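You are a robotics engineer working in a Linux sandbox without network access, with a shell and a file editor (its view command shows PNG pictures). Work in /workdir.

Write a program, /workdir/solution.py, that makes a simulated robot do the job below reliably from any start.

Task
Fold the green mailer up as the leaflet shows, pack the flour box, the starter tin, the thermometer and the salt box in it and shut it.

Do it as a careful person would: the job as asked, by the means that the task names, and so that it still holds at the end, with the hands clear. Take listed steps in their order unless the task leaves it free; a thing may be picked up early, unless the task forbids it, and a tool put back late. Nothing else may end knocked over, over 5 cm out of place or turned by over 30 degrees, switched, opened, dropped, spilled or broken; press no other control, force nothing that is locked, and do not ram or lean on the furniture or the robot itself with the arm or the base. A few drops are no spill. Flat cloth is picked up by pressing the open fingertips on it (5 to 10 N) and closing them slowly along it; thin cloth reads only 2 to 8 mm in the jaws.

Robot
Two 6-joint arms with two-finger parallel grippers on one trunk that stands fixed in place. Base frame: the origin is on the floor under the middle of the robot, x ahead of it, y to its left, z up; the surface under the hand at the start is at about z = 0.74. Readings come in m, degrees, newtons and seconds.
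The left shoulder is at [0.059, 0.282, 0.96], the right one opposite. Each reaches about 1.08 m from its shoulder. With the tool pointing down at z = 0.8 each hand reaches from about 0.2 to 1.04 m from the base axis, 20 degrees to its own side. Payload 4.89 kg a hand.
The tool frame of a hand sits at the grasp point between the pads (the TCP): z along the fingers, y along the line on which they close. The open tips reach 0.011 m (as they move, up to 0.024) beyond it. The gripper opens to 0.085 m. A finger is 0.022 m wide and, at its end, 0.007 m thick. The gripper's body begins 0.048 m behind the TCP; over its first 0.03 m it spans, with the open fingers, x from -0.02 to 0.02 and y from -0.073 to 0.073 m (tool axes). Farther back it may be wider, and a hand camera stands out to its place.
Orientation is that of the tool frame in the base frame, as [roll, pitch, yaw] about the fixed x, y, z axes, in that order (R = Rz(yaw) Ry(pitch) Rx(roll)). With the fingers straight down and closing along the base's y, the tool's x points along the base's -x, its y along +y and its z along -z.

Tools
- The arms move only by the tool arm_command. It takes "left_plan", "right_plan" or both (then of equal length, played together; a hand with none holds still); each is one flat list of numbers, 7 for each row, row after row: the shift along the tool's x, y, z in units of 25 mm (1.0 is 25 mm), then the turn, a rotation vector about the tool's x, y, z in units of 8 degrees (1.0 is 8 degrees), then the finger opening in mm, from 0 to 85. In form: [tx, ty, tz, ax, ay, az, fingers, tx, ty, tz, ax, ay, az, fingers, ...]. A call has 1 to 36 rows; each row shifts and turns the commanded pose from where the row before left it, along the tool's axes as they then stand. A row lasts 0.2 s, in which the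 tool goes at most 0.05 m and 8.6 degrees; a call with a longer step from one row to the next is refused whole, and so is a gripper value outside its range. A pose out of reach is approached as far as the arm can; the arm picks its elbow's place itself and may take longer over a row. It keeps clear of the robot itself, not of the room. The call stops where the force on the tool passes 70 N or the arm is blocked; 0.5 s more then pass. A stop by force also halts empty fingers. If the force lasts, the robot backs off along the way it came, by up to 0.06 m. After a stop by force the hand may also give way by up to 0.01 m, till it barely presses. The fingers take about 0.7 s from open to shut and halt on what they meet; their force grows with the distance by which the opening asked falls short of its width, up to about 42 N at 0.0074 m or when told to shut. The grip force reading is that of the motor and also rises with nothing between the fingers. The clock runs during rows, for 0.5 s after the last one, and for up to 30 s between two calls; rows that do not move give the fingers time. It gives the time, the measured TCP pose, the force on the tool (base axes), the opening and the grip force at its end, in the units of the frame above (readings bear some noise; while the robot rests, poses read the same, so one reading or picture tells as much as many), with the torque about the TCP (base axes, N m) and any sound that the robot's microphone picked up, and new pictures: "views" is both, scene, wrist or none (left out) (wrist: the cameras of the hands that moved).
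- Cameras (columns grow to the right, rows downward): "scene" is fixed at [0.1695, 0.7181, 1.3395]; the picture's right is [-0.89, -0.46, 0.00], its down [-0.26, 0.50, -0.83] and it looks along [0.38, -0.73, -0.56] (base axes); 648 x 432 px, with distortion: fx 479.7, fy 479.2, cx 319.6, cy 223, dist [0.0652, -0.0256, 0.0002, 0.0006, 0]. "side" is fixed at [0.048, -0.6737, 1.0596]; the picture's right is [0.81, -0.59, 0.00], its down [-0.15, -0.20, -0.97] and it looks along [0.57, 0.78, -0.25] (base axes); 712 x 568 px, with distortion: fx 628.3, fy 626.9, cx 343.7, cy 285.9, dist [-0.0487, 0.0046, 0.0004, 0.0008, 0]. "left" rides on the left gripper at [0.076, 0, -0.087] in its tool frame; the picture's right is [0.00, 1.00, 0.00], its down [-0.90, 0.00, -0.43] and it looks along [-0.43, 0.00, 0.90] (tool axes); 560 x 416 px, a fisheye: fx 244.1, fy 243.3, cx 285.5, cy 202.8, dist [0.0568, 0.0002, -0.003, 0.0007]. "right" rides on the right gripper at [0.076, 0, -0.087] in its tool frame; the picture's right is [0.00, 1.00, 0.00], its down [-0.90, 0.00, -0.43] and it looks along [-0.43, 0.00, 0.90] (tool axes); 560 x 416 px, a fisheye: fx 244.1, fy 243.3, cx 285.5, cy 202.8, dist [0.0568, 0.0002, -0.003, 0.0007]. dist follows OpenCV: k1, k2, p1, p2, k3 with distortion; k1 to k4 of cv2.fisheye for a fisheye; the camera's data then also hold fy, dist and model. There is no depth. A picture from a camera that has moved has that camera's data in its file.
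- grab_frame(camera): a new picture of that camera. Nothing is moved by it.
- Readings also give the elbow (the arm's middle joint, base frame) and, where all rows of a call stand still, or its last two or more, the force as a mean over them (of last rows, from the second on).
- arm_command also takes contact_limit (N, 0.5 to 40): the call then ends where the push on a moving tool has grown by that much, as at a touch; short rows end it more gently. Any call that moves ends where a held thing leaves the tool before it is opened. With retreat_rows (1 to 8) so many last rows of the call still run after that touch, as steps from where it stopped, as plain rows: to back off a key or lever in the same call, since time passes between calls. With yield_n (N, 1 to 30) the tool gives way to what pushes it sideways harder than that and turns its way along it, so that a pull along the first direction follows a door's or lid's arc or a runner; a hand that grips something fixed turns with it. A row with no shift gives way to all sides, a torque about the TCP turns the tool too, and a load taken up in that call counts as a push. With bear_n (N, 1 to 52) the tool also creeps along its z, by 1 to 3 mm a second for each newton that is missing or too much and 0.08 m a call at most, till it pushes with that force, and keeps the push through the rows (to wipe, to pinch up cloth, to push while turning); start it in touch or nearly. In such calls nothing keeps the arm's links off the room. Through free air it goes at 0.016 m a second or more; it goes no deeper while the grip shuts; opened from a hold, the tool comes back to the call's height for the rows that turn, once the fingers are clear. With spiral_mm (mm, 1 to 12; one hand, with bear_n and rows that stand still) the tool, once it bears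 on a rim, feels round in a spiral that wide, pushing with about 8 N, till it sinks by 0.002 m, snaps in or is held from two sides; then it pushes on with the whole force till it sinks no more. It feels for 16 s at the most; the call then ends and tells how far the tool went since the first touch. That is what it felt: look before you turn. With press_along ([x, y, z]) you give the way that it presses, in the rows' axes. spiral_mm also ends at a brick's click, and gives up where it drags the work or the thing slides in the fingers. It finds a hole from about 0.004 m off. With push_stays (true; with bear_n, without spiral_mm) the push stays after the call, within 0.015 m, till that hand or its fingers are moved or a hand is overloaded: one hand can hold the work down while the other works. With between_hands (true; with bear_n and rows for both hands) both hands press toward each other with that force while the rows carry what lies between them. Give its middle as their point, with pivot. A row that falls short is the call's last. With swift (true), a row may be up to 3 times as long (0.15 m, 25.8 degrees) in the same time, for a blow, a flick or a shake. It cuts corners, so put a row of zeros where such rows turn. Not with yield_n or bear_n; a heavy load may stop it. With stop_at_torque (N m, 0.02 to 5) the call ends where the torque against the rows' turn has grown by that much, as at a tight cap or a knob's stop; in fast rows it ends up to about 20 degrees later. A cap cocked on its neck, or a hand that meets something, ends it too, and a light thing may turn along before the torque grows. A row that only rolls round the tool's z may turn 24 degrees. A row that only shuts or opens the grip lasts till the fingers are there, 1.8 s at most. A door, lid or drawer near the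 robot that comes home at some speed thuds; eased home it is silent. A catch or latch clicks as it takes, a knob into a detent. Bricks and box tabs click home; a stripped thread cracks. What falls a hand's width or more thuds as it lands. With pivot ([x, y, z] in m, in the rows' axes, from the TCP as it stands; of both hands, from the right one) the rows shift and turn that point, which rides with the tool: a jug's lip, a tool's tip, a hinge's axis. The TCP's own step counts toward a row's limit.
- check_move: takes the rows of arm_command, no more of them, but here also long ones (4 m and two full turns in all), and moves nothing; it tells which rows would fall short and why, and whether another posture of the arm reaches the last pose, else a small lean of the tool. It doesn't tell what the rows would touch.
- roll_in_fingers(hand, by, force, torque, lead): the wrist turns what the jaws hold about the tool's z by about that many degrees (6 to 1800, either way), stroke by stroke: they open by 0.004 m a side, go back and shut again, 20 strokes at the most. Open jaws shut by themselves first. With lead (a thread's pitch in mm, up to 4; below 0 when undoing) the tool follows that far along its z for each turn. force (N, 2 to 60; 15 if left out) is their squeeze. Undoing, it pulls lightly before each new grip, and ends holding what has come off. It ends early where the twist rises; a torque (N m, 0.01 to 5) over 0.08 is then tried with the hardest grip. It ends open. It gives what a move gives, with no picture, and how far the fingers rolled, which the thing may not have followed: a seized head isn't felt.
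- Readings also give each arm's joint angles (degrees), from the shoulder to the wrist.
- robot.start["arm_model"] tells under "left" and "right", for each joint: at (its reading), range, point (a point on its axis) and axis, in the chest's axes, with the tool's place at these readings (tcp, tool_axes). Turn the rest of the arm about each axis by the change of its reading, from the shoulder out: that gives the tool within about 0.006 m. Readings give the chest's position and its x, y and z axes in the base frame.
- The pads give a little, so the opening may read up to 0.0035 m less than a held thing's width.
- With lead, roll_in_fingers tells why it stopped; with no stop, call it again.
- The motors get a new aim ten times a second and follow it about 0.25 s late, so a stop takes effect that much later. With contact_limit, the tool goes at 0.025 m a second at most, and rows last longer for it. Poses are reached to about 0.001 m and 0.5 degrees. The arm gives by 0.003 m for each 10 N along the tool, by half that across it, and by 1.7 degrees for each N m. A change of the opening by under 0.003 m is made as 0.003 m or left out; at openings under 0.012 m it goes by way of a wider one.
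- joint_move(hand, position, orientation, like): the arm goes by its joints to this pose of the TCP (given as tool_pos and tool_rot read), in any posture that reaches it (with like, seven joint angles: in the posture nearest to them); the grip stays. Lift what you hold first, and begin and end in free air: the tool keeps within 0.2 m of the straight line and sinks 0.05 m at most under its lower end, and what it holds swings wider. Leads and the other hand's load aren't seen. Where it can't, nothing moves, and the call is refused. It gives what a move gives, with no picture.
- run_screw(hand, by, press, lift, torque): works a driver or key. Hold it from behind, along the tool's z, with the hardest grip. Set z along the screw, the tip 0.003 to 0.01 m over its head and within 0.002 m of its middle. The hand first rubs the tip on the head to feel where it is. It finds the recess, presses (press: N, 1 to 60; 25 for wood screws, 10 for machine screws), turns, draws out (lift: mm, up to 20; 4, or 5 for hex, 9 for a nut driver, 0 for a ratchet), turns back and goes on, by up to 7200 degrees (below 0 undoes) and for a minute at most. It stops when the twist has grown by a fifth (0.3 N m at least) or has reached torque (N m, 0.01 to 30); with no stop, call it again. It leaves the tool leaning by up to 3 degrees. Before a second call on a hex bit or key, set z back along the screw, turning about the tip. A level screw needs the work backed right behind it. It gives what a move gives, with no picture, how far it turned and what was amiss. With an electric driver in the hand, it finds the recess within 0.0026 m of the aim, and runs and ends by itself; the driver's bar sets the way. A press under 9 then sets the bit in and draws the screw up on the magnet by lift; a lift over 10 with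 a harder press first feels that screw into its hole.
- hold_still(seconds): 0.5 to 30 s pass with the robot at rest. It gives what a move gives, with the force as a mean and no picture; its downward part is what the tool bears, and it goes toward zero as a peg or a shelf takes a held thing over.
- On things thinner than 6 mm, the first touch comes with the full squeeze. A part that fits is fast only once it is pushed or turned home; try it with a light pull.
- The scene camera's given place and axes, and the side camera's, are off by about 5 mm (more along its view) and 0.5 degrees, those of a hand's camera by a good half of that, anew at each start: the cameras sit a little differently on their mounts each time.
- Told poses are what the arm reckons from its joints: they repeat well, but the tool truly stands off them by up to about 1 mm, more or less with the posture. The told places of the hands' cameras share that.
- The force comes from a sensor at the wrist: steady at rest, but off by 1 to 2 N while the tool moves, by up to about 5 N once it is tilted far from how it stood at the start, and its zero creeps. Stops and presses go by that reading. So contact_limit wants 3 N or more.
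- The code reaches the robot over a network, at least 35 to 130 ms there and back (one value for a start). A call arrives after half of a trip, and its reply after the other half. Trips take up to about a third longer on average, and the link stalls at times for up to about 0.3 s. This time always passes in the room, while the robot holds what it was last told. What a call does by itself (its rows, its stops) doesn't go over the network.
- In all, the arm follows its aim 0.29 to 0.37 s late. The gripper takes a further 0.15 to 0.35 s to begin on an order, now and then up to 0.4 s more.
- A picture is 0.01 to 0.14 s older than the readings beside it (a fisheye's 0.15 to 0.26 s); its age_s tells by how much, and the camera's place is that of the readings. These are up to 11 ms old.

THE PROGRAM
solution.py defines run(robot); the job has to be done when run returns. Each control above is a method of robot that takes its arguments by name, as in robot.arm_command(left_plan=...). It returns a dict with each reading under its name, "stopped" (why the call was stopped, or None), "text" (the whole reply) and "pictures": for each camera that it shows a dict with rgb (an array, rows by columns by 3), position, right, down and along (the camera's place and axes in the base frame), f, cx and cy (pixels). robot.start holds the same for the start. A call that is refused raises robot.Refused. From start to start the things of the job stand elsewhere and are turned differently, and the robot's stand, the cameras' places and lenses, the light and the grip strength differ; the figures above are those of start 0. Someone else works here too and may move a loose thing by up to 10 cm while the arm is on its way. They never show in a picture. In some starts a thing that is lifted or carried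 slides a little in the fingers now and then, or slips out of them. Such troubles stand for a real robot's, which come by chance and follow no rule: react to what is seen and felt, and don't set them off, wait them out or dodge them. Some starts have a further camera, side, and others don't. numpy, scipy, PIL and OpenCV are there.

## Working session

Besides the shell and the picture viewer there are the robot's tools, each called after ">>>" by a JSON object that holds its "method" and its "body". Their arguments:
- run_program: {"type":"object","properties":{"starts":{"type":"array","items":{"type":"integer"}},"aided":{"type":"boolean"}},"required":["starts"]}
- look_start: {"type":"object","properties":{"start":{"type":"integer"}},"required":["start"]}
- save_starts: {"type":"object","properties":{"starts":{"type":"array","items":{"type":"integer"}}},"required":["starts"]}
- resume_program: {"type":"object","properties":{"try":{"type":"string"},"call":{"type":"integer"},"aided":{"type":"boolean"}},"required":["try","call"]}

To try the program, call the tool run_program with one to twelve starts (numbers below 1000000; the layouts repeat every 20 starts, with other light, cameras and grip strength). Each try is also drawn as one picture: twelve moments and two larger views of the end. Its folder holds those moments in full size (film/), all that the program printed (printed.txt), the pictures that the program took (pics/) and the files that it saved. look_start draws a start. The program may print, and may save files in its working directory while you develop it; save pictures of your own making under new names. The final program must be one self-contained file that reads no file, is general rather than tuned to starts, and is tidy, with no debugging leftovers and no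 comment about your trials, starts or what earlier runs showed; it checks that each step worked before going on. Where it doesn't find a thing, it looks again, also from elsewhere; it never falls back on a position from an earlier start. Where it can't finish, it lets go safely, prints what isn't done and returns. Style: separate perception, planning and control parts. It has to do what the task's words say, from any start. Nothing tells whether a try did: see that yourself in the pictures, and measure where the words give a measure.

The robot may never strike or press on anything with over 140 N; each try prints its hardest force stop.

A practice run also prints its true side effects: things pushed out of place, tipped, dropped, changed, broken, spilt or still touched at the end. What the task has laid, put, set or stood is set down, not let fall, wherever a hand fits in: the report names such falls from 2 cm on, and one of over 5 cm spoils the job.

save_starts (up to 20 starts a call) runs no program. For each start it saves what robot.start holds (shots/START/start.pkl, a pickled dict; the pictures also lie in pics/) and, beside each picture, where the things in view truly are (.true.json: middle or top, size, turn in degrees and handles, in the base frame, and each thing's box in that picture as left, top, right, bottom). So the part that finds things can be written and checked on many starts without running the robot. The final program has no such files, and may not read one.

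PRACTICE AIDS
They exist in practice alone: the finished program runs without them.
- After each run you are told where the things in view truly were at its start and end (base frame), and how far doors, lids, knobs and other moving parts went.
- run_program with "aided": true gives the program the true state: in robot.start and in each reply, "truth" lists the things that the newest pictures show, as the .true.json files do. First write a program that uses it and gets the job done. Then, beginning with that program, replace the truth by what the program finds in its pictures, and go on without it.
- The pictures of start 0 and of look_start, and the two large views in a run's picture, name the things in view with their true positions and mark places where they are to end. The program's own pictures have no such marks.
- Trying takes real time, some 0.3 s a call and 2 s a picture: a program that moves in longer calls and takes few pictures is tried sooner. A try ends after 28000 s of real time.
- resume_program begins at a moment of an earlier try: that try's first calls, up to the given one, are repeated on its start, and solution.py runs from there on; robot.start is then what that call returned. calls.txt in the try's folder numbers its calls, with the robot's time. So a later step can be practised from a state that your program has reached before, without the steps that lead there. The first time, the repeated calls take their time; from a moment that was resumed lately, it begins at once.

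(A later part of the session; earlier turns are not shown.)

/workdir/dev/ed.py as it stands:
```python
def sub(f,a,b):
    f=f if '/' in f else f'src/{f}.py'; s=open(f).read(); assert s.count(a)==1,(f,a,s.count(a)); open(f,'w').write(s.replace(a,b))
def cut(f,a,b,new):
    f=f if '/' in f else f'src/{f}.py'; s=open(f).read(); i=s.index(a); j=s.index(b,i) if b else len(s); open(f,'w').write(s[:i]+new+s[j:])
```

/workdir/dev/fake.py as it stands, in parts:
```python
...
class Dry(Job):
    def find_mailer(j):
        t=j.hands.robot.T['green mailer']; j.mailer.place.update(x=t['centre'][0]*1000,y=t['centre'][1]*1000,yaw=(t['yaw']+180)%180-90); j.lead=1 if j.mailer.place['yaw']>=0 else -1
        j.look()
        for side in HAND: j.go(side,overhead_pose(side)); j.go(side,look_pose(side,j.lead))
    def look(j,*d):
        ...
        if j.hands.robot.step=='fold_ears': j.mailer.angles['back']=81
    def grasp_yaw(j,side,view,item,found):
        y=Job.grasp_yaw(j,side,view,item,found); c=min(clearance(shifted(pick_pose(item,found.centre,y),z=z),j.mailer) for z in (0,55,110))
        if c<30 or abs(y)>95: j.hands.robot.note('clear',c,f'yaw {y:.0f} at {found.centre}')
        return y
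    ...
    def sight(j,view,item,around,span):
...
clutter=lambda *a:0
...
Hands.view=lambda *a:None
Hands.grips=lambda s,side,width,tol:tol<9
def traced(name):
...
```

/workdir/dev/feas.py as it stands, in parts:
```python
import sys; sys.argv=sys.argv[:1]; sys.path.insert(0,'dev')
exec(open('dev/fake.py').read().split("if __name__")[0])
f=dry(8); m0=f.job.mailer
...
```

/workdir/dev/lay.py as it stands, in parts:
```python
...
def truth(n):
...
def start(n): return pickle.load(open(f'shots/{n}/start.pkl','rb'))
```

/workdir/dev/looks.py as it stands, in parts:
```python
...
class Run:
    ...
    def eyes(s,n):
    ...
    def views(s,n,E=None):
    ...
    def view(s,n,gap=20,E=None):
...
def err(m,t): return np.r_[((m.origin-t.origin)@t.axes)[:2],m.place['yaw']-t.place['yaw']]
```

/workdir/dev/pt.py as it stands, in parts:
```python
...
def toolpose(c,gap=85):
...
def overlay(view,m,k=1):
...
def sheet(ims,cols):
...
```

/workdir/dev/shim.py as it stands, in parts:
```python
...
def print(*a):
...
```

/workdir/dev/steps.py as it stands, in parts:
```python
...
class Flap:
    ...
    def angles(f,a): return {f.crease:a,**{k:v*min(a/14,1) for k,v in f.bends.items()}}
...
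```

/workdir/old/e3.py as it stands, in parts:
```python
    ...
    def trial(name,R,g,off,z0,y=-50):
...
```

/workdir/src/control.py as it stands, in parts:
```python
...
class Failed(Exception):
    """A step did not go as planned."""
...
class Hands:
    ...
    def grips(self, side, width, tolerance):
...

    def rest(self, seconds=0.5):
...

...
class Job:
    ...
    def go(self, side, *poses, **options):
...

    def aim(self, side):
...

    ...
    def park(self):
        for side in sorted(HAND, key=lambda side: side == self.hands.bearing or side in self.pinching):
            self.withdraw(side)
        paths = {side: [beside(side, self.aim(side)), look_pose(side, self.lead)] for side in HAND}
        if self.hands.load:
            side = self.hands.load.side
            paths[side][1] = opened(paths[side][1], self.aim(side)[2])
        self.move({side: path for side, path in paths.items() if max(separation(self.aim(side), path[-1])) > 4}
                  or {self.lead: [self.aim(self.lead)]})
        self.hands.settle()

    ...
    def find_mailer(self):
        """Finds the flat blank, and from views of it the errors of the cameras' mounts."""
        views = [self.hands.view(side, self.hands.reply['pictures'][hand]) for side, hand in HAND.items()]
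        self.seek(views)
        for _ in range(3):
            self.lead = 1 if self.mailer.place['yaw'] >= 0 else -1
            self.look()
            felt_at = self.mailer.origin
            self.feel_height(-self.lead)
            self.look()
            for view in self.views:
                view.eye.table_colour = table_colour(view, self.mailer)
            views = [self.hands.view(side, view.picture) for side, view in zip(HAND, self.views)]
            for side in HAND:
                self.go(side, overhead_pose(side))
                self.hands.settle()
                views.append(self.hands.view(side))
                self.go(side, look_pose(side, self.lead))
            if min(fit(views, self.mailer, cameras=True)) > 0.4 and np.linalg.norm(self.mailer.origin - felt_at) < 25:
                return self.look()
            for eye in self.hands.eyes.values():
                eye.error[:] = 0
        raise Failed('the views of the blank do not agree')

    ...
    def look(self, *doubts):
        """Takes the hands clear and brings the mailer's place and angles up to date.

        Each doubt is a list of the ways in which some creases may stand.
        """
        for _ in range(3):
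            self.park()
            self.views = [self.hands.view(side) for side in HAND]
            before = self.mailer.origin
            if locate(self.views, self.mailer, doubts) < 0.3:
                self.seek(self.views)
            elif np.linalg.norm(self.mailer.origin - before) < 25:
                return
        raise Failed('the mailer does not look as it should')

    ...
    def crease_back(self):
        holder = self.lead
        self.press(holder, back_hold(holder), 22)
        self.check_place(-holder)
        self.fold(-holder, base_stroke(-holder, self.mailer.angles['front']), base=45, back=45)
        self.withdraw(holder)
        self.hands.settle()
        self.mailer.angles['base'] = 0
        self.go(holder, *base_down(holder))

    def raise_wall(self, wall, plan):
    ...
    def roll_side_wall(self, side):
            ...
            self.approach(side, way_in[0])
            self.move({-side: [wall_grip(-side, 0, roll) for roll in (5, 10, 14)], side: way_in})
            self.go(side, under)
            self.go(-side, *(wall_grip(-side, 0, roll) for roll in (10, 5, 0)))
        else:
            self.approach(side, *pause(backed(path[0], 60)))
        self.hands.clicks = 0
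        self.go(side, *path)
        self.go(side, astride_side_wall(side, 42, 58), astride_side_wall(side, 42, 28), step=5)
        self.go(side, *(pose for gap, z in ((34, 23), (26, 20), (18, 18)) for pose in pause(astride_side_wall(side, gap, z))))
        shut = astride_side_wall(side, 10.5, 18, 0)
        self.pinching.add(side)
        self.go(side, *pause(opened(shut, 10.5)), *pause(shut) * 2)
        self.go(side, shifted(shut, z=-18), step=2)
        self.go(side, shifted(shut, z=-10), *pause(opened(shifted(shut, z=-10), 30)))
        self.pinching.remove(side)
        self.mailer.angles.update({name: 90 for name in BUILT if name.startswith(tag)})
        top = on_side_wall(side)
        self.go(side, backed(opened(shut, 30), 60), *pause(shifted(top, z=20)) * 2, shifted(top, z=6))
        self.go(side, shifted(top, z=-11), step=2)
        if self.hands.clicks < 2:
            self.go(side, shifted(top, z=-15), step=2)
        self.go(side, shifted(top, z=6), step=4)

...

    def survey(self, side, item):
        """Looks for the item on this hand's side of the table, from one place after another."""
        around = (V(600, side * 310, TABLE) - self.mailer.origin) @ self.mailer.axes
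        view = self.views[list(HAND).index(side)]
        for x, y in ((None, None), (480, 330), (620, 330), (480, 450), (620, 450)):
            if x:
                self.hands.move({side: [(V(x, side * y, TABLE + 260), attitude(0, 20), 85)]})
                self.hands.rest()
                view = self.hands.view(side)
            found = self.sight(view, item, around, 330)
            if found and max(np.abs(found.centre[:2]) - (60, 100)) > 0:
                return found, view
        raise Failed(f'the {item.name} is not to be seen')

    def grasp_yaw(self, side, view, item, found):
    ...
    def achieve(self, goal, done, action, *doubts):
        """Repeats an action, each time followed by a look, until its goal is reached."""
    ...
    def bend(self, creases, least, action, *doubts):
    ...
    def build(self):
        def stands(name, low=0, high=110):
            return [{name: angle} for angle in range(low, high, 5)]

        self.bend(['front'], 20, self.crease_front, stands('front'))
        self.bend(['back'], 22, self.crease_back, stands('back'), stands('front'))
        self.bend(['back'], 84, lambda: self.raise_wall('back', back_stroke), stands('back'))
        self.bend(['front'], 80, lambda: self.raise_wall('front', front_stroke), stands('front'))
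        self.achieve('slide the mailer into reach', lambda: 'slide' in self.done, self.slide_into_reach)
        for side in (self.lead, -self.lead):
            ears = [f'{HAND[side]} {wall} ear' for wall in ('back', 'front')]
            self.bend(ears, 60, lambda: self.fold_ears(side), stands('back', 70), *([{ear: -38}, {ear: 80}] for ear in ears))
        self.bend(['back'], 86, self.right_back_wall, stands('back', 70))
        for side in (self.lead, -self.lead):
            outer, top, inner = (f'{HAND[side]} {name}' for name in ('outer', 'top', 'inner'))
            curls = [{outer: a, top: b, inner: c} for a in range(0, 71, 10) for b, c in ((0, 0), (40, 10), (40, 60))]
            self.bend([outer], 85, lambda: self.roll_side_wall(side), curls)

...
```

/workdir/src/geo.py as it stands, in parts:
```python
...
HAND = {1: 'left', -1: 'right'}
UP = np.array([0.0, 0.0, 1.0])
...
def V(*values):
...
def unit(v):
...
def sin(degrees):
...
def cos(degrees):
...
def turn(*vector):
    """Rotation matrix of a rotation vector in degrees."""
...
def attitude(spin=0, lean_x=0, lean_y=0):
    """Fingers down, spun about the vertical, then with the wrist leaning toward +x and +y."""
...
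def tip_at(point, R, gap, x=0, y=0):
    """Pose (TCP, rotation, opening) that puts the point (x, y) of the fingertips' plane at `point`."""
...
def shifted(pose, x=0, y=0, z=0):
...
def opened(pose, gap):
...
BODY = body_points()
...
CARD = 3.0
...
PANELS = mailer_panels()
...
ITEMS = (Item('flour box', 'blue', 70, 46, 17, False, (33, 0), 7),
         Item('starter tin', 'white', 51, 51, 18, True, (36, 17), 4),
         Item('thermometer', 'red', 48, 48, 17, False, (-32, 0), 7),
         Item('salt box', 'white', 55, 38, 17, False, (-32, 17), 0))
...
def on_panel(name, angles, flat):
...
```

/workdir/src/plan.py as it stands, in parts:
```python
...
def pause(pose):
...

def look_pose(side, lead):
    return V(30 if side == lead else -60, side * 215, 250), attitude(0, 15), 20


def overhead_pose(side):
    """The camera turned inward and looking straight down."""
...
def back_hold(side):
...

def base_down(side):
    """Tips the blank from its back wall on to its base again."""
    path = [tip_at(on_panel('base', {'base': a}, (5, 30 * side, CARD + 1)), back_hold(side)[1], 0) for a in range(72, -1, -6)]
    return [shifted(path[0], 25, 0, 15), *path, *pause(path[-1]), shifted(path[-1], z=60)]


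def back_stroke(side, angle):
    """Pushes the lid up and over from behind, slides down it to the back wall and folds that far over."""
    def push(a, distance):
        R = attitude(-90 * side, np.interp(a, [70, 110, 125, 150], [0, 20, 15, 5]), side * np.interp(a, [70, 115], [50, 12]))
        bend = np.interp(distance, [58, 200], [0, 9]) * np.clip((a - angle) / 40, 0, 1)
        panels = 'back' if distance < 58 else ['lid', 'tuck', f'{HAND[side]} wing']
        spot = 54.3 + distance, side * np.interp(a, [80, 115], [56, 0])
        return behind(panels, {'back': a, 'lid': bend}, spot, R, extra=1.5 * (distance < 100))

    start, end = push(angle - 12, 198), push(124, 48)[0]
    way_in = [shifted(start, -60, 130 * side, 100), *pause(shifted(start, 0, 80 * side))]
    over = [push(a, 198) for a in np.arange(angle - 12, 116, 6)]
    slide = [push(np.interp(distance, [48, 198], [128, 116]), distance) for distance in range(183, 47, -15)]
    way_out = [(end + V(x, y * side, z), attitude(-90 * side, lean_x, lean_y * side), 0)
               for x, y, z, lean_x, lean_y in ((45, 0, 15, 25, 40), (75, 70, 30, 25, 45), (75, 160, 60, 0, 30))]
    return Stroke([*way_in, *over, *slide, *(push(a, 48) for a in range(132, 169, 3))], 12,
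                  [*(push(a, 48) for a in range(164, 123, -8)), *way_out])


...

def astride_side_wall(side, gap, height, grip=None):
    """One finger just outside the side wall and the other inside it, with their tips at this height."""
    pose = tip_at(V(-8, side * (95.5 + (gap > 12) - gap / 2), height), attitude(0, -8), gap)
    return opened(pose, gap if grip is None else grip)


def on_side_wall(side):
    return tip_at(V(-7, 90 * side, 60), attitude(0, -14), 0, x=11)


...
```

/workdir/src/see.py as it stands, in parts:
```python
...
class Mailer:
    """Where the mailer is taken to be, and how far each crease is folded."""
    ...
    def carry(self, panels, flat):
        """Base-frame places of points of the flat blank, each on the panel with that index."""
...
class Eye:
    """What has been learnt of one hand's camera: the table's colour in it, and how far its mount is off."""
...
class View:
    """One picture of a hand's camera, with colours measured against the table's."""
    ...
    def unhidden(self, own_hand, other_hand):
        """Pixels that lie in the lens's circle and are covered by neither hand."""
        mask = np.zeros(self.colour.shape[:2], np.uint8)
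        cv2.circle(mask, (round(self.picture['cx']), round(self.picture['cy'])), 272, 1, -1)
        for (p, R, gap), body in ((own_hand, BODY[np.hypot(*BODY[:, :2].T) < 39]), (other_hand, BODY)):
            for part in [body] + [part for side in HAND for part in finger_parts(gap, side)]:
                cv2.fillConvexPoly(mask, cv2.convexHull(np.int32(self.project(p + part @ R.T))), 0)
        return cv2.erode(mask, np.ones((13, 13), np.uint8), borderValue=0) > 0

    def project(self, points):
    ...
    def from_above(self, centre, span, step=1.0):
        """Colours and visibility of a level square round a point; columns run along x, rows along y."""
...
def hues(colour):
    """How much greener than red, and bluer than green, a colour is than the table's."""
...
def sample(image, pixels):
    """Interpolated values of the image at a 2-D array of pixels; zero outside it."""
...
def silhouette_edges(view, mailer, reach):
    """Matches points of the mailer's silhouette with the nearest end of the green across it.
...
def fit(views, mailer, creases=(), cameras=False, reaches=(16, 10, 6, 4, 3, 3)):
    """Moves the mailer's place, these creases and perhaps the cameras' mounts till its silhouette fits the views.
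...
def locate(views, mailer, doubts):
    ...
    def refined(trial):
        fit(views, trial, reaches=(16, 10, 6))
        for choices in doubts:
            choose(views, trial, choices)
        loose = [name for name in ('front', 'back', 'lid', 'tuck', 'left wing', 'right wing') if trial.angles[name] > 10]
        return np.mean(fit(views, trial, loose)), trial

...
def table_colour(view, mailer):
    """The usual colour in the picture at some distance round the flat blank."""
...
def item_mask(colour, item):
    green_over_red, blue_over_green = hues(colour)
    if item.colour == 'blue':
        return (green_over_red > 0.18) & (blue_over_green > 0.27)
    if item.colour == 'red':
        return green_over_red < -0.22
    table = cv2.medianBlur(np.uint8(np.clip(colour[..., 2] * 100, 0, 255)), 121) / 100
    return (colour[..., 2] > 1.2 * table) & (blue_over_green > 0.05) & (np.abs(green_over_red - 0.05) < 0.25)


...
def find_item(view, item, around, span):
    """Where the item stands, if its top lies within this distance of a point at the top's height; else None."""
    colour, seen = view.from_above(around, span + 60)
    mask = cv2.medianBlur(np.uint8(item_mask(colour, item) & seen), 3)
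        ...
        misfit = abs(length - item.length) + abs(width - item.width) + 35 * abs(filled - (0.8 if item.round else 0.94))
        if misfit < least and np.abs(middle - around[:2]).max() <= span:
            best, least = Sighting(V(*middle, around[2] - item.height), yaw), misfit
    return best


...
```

```bash
cd /workdir; cat > dev/folded.py <<'E'
exec(open('dev/looks.py').read())
from collections import defaultdict
NAMES=list(PANELS); acc=defaultdict(list)
def calibrated(r):
    n=sorted(r.looks)[2]; S,m,t=r.looks[n]; E=r.eyes(n); a=copy.deepcopy(t)
    for e in E.values(): e.error[:]=0
    G=[k for k in sorted(r.pic) if n-12<k<n-2]; fit(r.views(n,E)+[r.view(k,85,E) for k in G],a,cameras=True); return E
if __name__=='__main__':
  for name in sys.argv[1:]:
    r=Run(name); E=calibrated(r); out=[]
    for n,(S,m,t) in list(r.looks.items())[2:]:
        if abs(m.angles['front']-t.angles['front'])>8 or len(out)>15: continue
        vs=r.views(n,E); a=copy.deepcopy(t); fit(vs,a,[k for k in ('front','back','lid','tuck','left wing','right wing') if a.angles[k]>10]); ys=[]
        st='flat' if t.angles['back']<60 else 'built' if t.angles['left outer']>80 and t.angles['right outer']>80 else 'up'
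        for i,v in enumerate(vs):
            b=copy.deepcopy(a); fit([v],b); ys.append(err(b,t)[1])
            pa,fl,no,px,_=silhouette_edges(v,a,4); e=np.sum((v.project(a.carry(pa,fl))-px)*no,1)
            for p,f,x in zip(pa,fl,e):
                P=np.array(PANELS[NAMES[p]][3],float); Q=np.roll(P,-1,0); d=Q-P; s=np.clip(((f[:2]-P)*d).sum(1)/((d*d).sum(1)+1e-9),0,1); j=np.argmin(np.linalg.norm(P+d*s[:,None]-f[:2],axis=1)); mid=(P[j]+Q[j])/2
                acc[(st,NAMES[p].split(' ',1)[-1],round(mid[0]),round(mid[1]*(1-2*i)))].append(x)
        out.append([n,*err(a,t),*ys])
    np.set_printoptions(precision=1); print(name); print(np.array(out).T)
  for st in ('up','built'): print(st,'; '.join(f"{k[1]} {k[2]},{k[3]} {np.median(acc[k]):+.1f}({len(acc[k])})" for k in sorted(acc) if k[0]==st and len(acc[k])>50))
E
python3 dev/folded.py 039_start16 039_start6
```

```text
039_start16
[[ 23.   43.   81.   98.  114.  126.  144.  162.  177.  202.  227.  235.  265.  288.  308.  316. ]
 [ -0.2  -0.6  -0.4  -0.1   0.1   0.2  -0.2  -0.3  -0.3  -0.1  -0.1  -0.    0.4   0.1   0.1  -0.2]
 [  0.6   1.    0.6   1.1   1.6   2.2   2.3   2.2   1.9   2.6   2.8   2.3   3.    2.4   2.9   2.9]
 [ -0.1  -0.3  -0.4  -0.2  -0.5  -0.4  -0.4  -0.1  -0.4  -0.4  -0.5  -0.2  -0.3  -0.2  -0.3  -0. ]
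 [ -0.    0.5  -0.1   0.5   1.2   0.9   1.7   1.7   0.9  -0.8  -1.7  -1.3  -1.5  -1.8  -1.5  -1.5]
 [  1.2   1.2   1.1   1.4   1.7   2.4   2.2   2.2   1.9   3.5   3.4   3.1   3.6   3.    3.6   3.4]]
039_start6
[[ 23.   43.   62.   79.   95.  107.  125.  143.  158.  184.  214.  246.  278. ]
 [  0.4  -0.   -0.1   0.3   0.4   0.3  -0.    0.2   0.5   0.1   0.1   0.1  -0.2]
 [ -1.5  -1.6  -1.2  -1.1  -1.9  -2.4  -2.3  -2.   -2.4  -1.8  -2.4  -2.9  -3.4]
 [  0.5   0.6   0.3   0.3   0.6   0.6   0.7   0.4   0.5   0.5   0.4   0.4   0.7]
 [ -2.3  -2.2  -2.   -1.7  -2.   -2.8  -2.5  -2.1  -2.9  -2.5  -2.3  -2.8  -3.2]
 [ -0.2  -0.6   0.1   0.2  -0.9  -1.   -1.4  -0.8  -0.8  -0.2  -6.9  -9.   -8.8]]
up back ear 84,92 +1.5(51); back ear 109,-104 +0.5(59); base -54,0 -0.4(889); front -112,-52 -0.0(257); front -112,52 +0.2(308); front -83,-92 -0.5(115); front -83,92 -0.9(119); front -54,0 +0.7(596); front ear -109,-104 +0.4(61); front ear -109,104 -0.3(53); front ear -102,-128 +0.4(78); front ear -84,-92 -0.6(117); front ear -84,92 +0.1(114); front ear -78,-140 +0.0(90); front ear -58,-114 +0.6(81); inner -50,-187 +0.0(366); inner -50,187 -0.0(376); inner 0,-214 -0.9(607); inner 0,-159 +3.6(63); inner 0,214 +0.2(570); inner 50,-187 +0.2(309); inner 50,187 +0.2(199); outer -55,-123 -0.1(201); outer -55,123 -0.1(340); outer 0,-153 -0.0(51); outer 0,153 -0.6(88); outer 55,-123 +0.4(52); outer 55,123 +0.3(153); top 0,-159 +2.4(54); top 0,151 +0.7(84); tuck 233,-78 +1.0(130); tuck 233,78 -0.3(118); tuck 270,0 +0.5(390); wing 118,-96 +1.5(54); wing 123,-104 +1.3(79); wing 132,-113 +1.4(93); wing 149,-124 +1.3(204); wing 149,124 +1.1(57); wing 177,-131 +0.9(182); wing 177,131 +0.5(65); wing 203,-107 +0.6(177); wing 203,107 -0.1(173)
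built base -54,0 -0.6(361); base 0,94 +0.3(209); front -112,-52 +0.0(86); front -112,52 -0.2(102); front -54,0 +0.5(229); front ear -84,-92 -0.5(93); outer -55,-123 +0.4(110); outer -55,123 +0.4(71); outer 0,-153 -1.3(252); outer 0,94 +1.3(243); top 0,-151 -0.6(252); tuck 233,-78 +1.3(54); tuck 270,0 +0.5(134); wing 149,-124 +1.1(72); wing 177,-131 +0.8(67); wing 203,-107 +0.6(65); wing 203,107 +0.2(66)
```

```bash
cd /workdir; ./lg 039_start16 43 78 | cut -c1-120; ./lg 039_start6 43 58 | cut -c1-120;  python3 - <<'E'
exec(open('dev/looks.py').read())
r=Run('039_start16'); ims=[]
for n in (62,):
    S,m,t=r.looks[n]; ims+=[overlay(v,t,1) for v in r.views(n)]
ims+=[cv2.imread(r.pic[k]) for k in sorted(r.pic) if k in (226,227)]
ims+=[cv2.imread(r.pic[k]) for k in sorted(r.pic) if 327<=k<340]
print([k for k in r.pic if k>320]); sheet(ims,3)
E
```

```text
LOOK [43] t67 q [0.88] at 694.8 -6.6 -31.0 err [-0.3  1. ] -0.3 | F=34/33
DO [43] crease_back
[44] r [ 94.2 -22.3  59.4] F[-0.1 -0.3 -0.5] g0.0
[45] r [ 94.8 -23.1  34.3] F[-0.9 -0.1 -0.6] g0.0
[46] r [ 94.9 -23.   26.5] F[-4.4 -4.2 21.2] g0.0
[49] l [-30.6 -15.3 126.3] F[-2.9  1.5 -0.3] g0.0
[50] l [ 48.6 -15.  144.4] F[-0.9  3.1  2.5] g0.0
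[52] l [-101.    24.5  121.9] F[ 0.8  1.2 -1.9] g0.0
[53] r [ 94.6 -23.4  28.2] F[0.2 0.  1.2] g0.0
[54] r [136.9 -40.2 118.3] F[-0.8 -0.1 -1.3] g0.0
[56] r [ 14.7 -34.3  85.4] F[-0.7 -0.3 -1.1] g0.0
[57] l [-105.7   25.3  128.5] F[ 0.6  1.4 -1.6] g0.0
[58] r [ 35.7 -42.5 130.3] F[-1.1 -0.7 -0.7] g0.0
[59] l [-62.  215.6 248.8] F[ 0.3 -0.1  0.5] g20.1 r [  29.6 -214.4  250.2] F[-0.5 -0.8 -0.5] g20.1
LOOK [62] t110 q [0.53] at 694.3 -6.8 -31.1 err [-1.3  0.7] -0.1 | F=54/36 B=0/14
DO [62] crease_back
[63] r [ 94.1 -22.   59.5] F[-1.2  0.1 -0.2] g0.0
[64] r [ 94.  -22.4  34.6] F[-0.6 -0.  -0.1] g0.0
[65] r [ 94.1 -22.4  26.1] F[-5.7 -3.4 21.8] g0.0
[68] l [-21.3 -16.2 128.1] F[-0.6  1.2 -2.2] g0.0
[69] l [ 55.  -15.5 141.1] F[-1.   1.1 -0.9] g0.0
[71] l [-93.1  23.  130.4] F[ 0.1  1.1 -1.8] g0.0
[72] r [ 94.4 -23.   28. ] F[-0.9  0.   0. ] g0.0
[73] r [136.8 -40.3 118.5] F[-0.4  0.  -0.9] g0.0
[75] r [ 15.5 -34.   84.8] F[-0.3 -0.1 -0.9] g0.0
[76] l [-93.6  23.9 129.7] F[ 0.8  1.3 -1.6] g0.0
[77] r [ 35.5 -42.6 129.6] F[ 0.1 -1.  -0.9] g0.0
[78] l [-62.  214.9 250.4] F[ 0.3 -0.4  0.5] g20.1 r [  30.  -215.1  248.7] F[-0.4 -0.1 -1. ] g20.1
LOOK [43] t64 q [0.91] at 444.7 14.3 4.9 err [-0.5 -1.5] 0.6 | F=34/33
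DO [43] crease_back
[44] l [94.5 23.1 59. ] F[ 0.4 -0.9  1.6] g0.0
[45] l [94.8 23.1 33.6] F[ 0.9 -0.8  1.3] g0.0
[46] l [95.2 23.1 26. ] F[-1.9  1.6 20.4] g0.0
[49] r [-30.6  15.2 126.9] F[-2.3  1.1  1.4] g0.0
[50] r [ 48.9  15.5 144.8] F[-1.5 -0.2  3.9] g0.0
[52] r [-99.8 -24.1 123.2] F[ 0.3  1.7 -1. ] g0.0
[53] l [94.6 22.5 30.2] F[ 0.7 -1.   0.5] g0.0
[54] l [136.6  40.  121.2] F[ 0.7 -0.8  0.5] g0.0
[56] l [15.2 34.4 85.1] F[ 1.2 -1.   0.4] g0.0
[57] l [ 36.7  42.8 129.7] F[ 0.6 -1.2  0.8] g0.0
[58] r [-104.   -25.9  129.9] F[ 0.8  1.  -0.7] g0.0
[327, 328, 331, 334, 338, 341, 342, 345, 348, 352, 355, 356, 359, 362, 366, 369, 370, 373, 376, 380, 383, 384]
```

View /workdir/tmp/a.png

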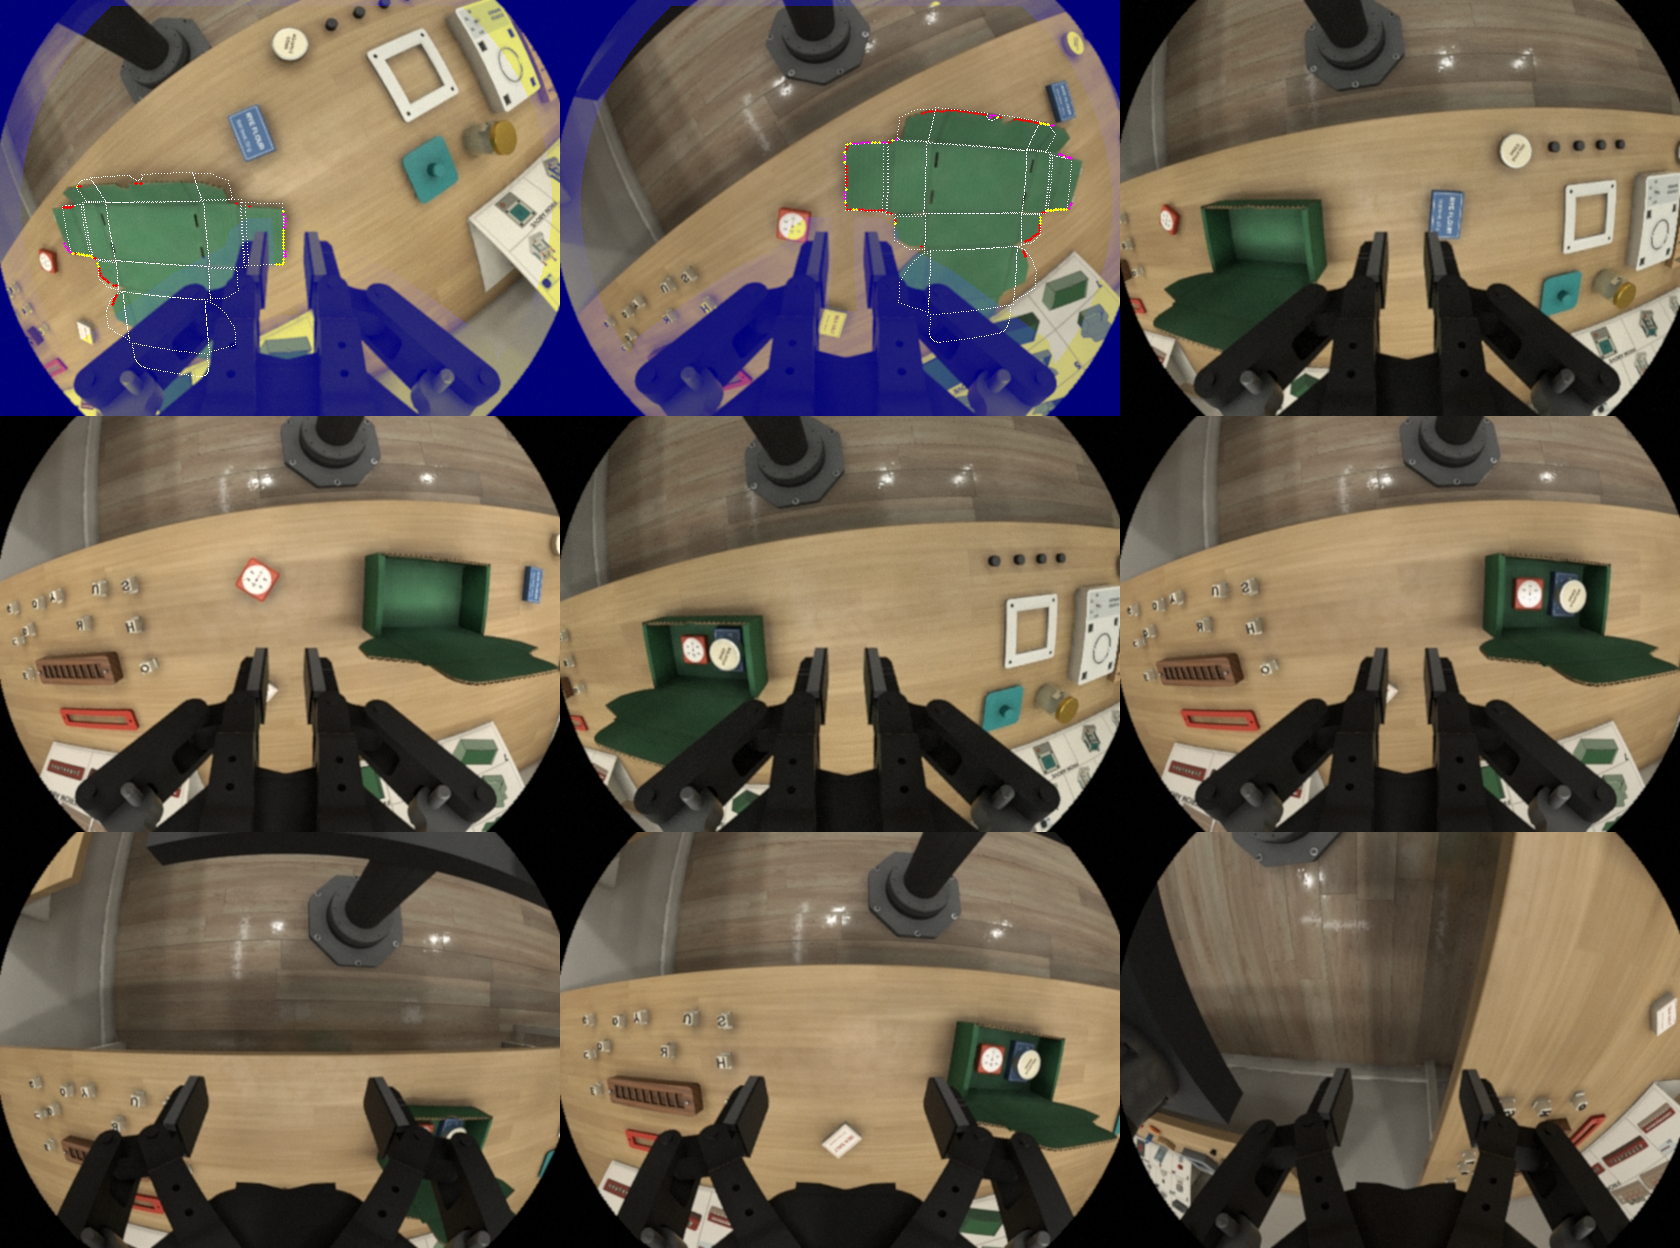

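```bash
cd /workdir; cat > tmp/t.py <<'E'
exec(open('dev/looks.py').read())
r=Run('039_start16'); ims=[]
for n,it,side,gap in ((226,0,1,20),(334,3,-1,85),(331,3,-1,85)):
    v=r.view(n,gap); item=ITEMS[it]; around=V(600,side*310,740+17)
    colour,seen=v.from_above(around,390); mask=item_mask(colour,item)&seen
    im=np.uint8(np.clip(colour*v.eye.table_colour,0,255))[...,::-1].copy(); im[~seen]//=2; im[mask]=(im[mask]*.4+V(255,0,255)*.6).astype(np.uint8)
    ims.append(im[::1,::1][40:740,90:730]); print(find_item(v,item,around,330))
    if it==0:
        for name,p in (('flour',V(653,217,757)),('teal',V(*(V(654.3,-61.2,757)+turn(0,0,-7)@V(108,517,0))))):
            c,_=v.from_above(p,14); print(name,[np.percentile(h,(10,50,90)) for h in hues(c)])
sheet(ims,3)
E
python3 tmp/t.py; ls dev; sed -n 1,40p dev/p6.py 2>/dev/null | head -5
```

```text
Sighting(centre=array([826.03, 438.72, 740.  ]), yaw=63.886085510253906)
flour [array([0.28, 0.35, 0.42]), array([0.42, 0.5 , 0.57])]
teal [array([0.91, 0.93, 1.18]), array([0.26, 0.27, 0.28])]
Sighting(centre=array([ 427.92, -340.5 ,  740.  ]), yaw=93.1798300743103)
None
bundle.py
cam.py
clr.py
core.py
ed.py
fake.py
feas.py
folded.py
geo.py
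kin.py
lay.py
looks.py
m.py
outline.py
p_edge.py
peek.py
pt.py
sheet.py
shim.py
steps.py
tucksim.py
```

View /workdir/tmp/a.png

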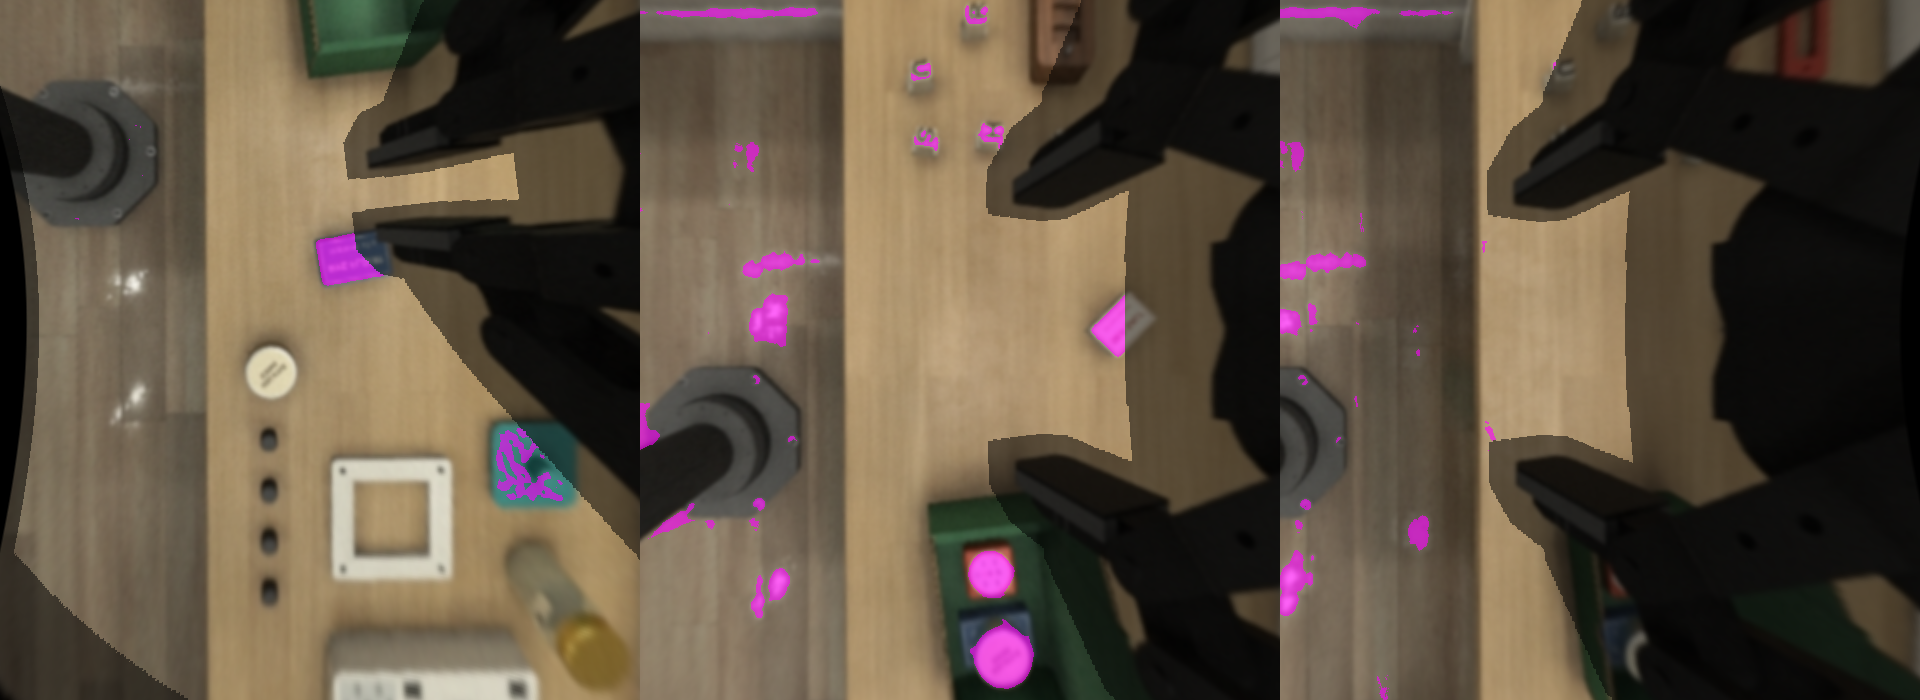

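```bash
cd /workdir; python3 - <<'E'
exec(open('dev/ed.py').read())
sub('see',"BODY[np.hypot(*BODY[:, :2].T) < 39]","BODY[(np.hypot(*BODY[:, :2].T) < 39) & (BODY[:, 2] < -60)]")
sub('see',"return (green_over_red > 0.18) & (blue_over_green > 0.27)","return (green_over_red > 0.18) & (blue_over_green > np.maximum(0.27, green_over_red - 0.2))")
sub('see',"""        loose = [name for name in ('front', 'back', 'lid', 'tuck', 'left wing', 'right wing') if trial.angles[name] > 10]
""","""        loose = [name for name, angle in trial.angles.items() if angle > 10 and angle != 90 and 'ear' not in name]
""")
sub('see',"""        if misfit < least and np.abs(middle - around[:2]).max() <= span:
""","""        ring = V(*middle, around[2]) + [(item.length / 2 + 25) * V(cos(a), sin(a), 0) for a in range(0, 360, 10)]
        if misfit < least and np.abs(middle - around[:2]).max() <= span and clutter(view, ring) < 0.6:
""")
sub('plan','''def look_pose(side, lead):
    return V(30 if side == lead else -60, side * 215, 250), attitude(0, 15), 20
''','''def look_pose(side, yaw):
    """Beside and above the mailer; further forward for the hand that the mailer's turn takes away from the robot."""
    return V(30 if side * yaw > -15 else -60, side * 215, 250), attitude(0, 15), 20
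''')
sub('control',"look_pose(side, self.lead)] for","look_pose(side, self.mailer.place['yaw'])] for")
sub('control',"self.go(side, look_pose(side, self.lead))","self.park()")
cut('plan','def base_down','def back_stroke','''def base_down(side):
    """Tips the blank from its back wall on to its base again, drawing it a little away from the leaflet."""
    path = [tip_at(on_panel('base', {'base': a}, (5, 30 * side, CARD + 1)) - (np.interp(a, [25, 50], [10, 0]), 0, 0),
                   back_hold(side)[1], 0) for a in range(72, -1, -6)]
    return [shifted(path[0], 25, 0, 15), *path, *pause(path[-1]), shifted(path[-1], z=60)]


''')
cut('plan','def astride_side_wall','def on_side_wall','''def astride_side_wall(side, gap, height):
    """One finger just outside the side wall and the other inside it, with their tips at this height."""
    return tip_at(V(-8, side * (np.interp(gap, [10, 18], [95.5, 96.5]) - gap / 2), height), attitude(0, -8), gap)


def squeeze_path(side):
    """Swings the inner panel against the ears, rising meanwhile so that its tabs can ride over the base."""
    path = [astride_side_wall(side, gap, height) for gap, height in
            ((36, 17), (31, 15), (27, 16.5), (23, 19.5), (19, 22.5), (15, 25.5), (11, 28)) for _ in range(2)]
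    return path + pause(opened(path[-1], 0)) * 2


''')
cut('control',"        self.go(side, astride_side_wall(side, 42, 58)","        self.mailer.angles.update({name: 90",'''        self.go(side, astride_side_wall(side, 42, 58), astride_side_wall(side, 42, 22), step=5)
        self.pinching.add(side)
        for _ in range(3):
            self.go(side, *squeeze_path(side))
            if self.hands.grips(side, 10, 3):
                break
        else:
            raise Failed('the side wall does not fold flat')
        shut = self.aim(side)
        self.go(side, shifted(shut, z=-18), step=2)
        self.go(side, shifted(shut, z=-10), *pause(opened(shifted(shut, z=-10), 30)))
        self.pinching.remove(side)
''')
sub('control',"""        self.mailer.angles['base'] = 0
        self.go(holder, *base_down(holder))
""","""        self.mailer.angles.update(base=0, back=38)
        self.go(holder, *base_down(holder))
""")
sub('control',"""        self.bend(['back'], 22, self.crease_back, stands('back'), stands('front'))
""","""        tipped = [{'base': base, 'back': angle} for angle in range(0, 70, 5) for base in (0, angle)]
        self.achieve('crease the back wall', lambda: self.mailer.angles['back'] >= 22 and self.mailer.angles['base'] < 5,
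                     self.crease_back, tipped, stands('front'))
""")
cut('control',"    def survey","    def grasp_yaw",'''    def survey(self, side, item):
        """Looks for the item on this hand's side of the table, from one place after another."""
        view = self.views[list(HAND).index(side)]
        for x, y in ((None, None), (50, 290), (50, 370), (-70, 330), (50, 460)):
            if x:
                self.go(side, (V(x, side * y, 260), attitude(0, 20), 85))
                self.hands.rest()
                view = self.hands.view(side)
            found = self.sight(view, item, V(30, side * 310, 0), 330)
            if found and max(np.abs(found.centre[:2]) - (60, 100)) > 0:
                return found, view
        raise Failed(f'the {item.name} is not to be seen')

''')
sub('dev/fake.py',"        for side in HAND: j.go(side,overhead_pose(side)); j.go(side,look_pose(side,j.lead))","        for side in HAND: j.go(side,overhead_pose(side)); j.park()")
sub('dev/fake.py',"tol:tol<9","tol:True")
E
cat > dev/items.py <<'E'
exec(open('dev/looks.py').read())
from collections import Counter
C=Counter()
def test(v,T,tag,span=450,around=None):
    for item in ITEMS:
        t=T.get(item.name)
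        if t is None: continue
        c=V(*t['centre'][:2],0.740)*1000+UP*item.height
        f=find_item(v,item,V(620,0,740+item.height) if around is None else around,span)
        pts=c+np.array([(item.length/2+3)*V(cos(a),sin(a),0) for a in range(0,360,30)]); vis=sample(v.open,v.project(pts)[None]).min()>.99 and np.abs(c[:2]-(620,0)).max()<span
        d=np.linalg.norm(c[:2]-v.position[:2])
        if f is not None and np.linalg.norm(f.centre[:2]-c[:2])>15: C['false']+=1; print('FALSE',tag,item.name,f.centre[:2],c[:2])
        elif f is None and vis and d<330: C['miss']+=1; print('miss',tag,item.name,round(d))
        elif f is not None: C['ok']+=1; ERR.setdefault(item.name,[]).append(((f.centre-c)[:2]@unit((c-v.position)[:2]),d/(v.position[2]-757)))
ERR={}
for n in range(20):
    s=lay.start(n); T=lay.truth(n); t=T['green mailer']; m=Mailer(t['centre'][0]*1000,t['centre'][1]*1000,(t['yaw']+180)%180-90)
    for h,o in (('left','right'),('right','left')):
        p=s['pictures'][h]; e=Eye(p); v=View(p,e,toolpose(p),toolpose(s['pictures'][o])); e.table_colour=table_colour(v,m); test(View(p,e,toolpose(p),toolpose(s['pictures'][o])),T,f'{n}{h}')
for name in sys.argv[1:]:
    r=Run(name); T=lay.truth(int(name.split('start')[1])%20)
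    for n in list(r.looks)[2:13:2]:
        for v in r.views(n): test(v,T,f'{name} {n}')
print(C)
for k,e in ERR.items(): e=np.array(e); print(k,len(e),np.polyfit(e[:,1],e[:,0],1),e[:,0].std())
r=Run('039_start16'); T=lay.truth(16)
for n in r.pic:
    if 240<n<300 and n not in r.looks and n+1 not in r.looks:
        v=r.view(n,70)
        for item in ITEMS:
            c=V(*T[item.name]['centre'][:2],0.740)*1000+UP*item.height
            if v.position[2]<980 and np.linalg.norm((c-v.position)[:2])<100: f=find_item(v,item,c,25); print(n,item.name,f and (f.centre-c)[:2],(c-v.position))
E
python3 dev/items.py 039_start16 039_start6
```

```text
FALSE 8left salt box [650.24 376.68] [ 779. -243.]
FALSE 17left salt box [ 797.83 -180.11] [ 799. -161.]
FALSE 19left salt box [757.48 286.59] [ 520. -199.]
FALSE 039_start16 126 thermometer [ 606.44 -311.98] [ 606. -296.]
FALSE 039_start16 162 thermometer [ 606.27 -313.09] [ 606. -296.]
FALSE 039_start16 202 thermometer [ 606.32 -313.18] [ 606. -296.]
FALSE 039_start6 23 starter tin [ 670. -253.] [515. 294.]
FALSE 039_start6 23 salt box [213.91  29.67] [ 661. -152.]
FALSE 039_start6 62 salt box [219.24  28.84] [ 661. -152.]
FALSE 039_start6 95 starter tin [ 670.58 -252.44] [515. 294.]
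FALSE 039_start6 95 salt box [508.26 298.56] [ 661. -152.]
FALSE 039_start6 125 salt box [622.81 372.54] [ 661. -152.]
FALSE 039_start6 125 salt box [ 242.2  -158.05] [ 661. -152.]
FALSE 039_start6 158 salt box [621.55 370.98] [ 661. -152.]
Counter({'ok': 127, 'false': 14})
flour box 37 [ 4.62 -0.71] 3.856525878918506
starter tin 40 [ 1.23 -0.49] 2.795550315729074
thermometer 21 [-2.9   1.64] 3.070339031824801
salt box 29 [-0.24  0.18] 2.641333365415221
245 flour box [3.6  0.61] [  97.2  -16.7 -188.8]
245 starter tin [0.88 3.2 ] [  14.2   96.3 -187.8]
249 flour box [4.96 0.64] [  95.6  -19.1 -133.2]
249 starter tin [1.64 3.85] [  12.6   93.9 -132.2]
269 starter tin [1. 1.] [  98.   -15.  -185.1]
273 starter tin [2. 1.] [  98.7  -14.3 -130.6]
292 thermometer [  3.15 -17.54] [  79.8  -44.7 -186.7]
296 thermometer [  4.23 -18.32] [  76.7  -45.4 -131.8]
```

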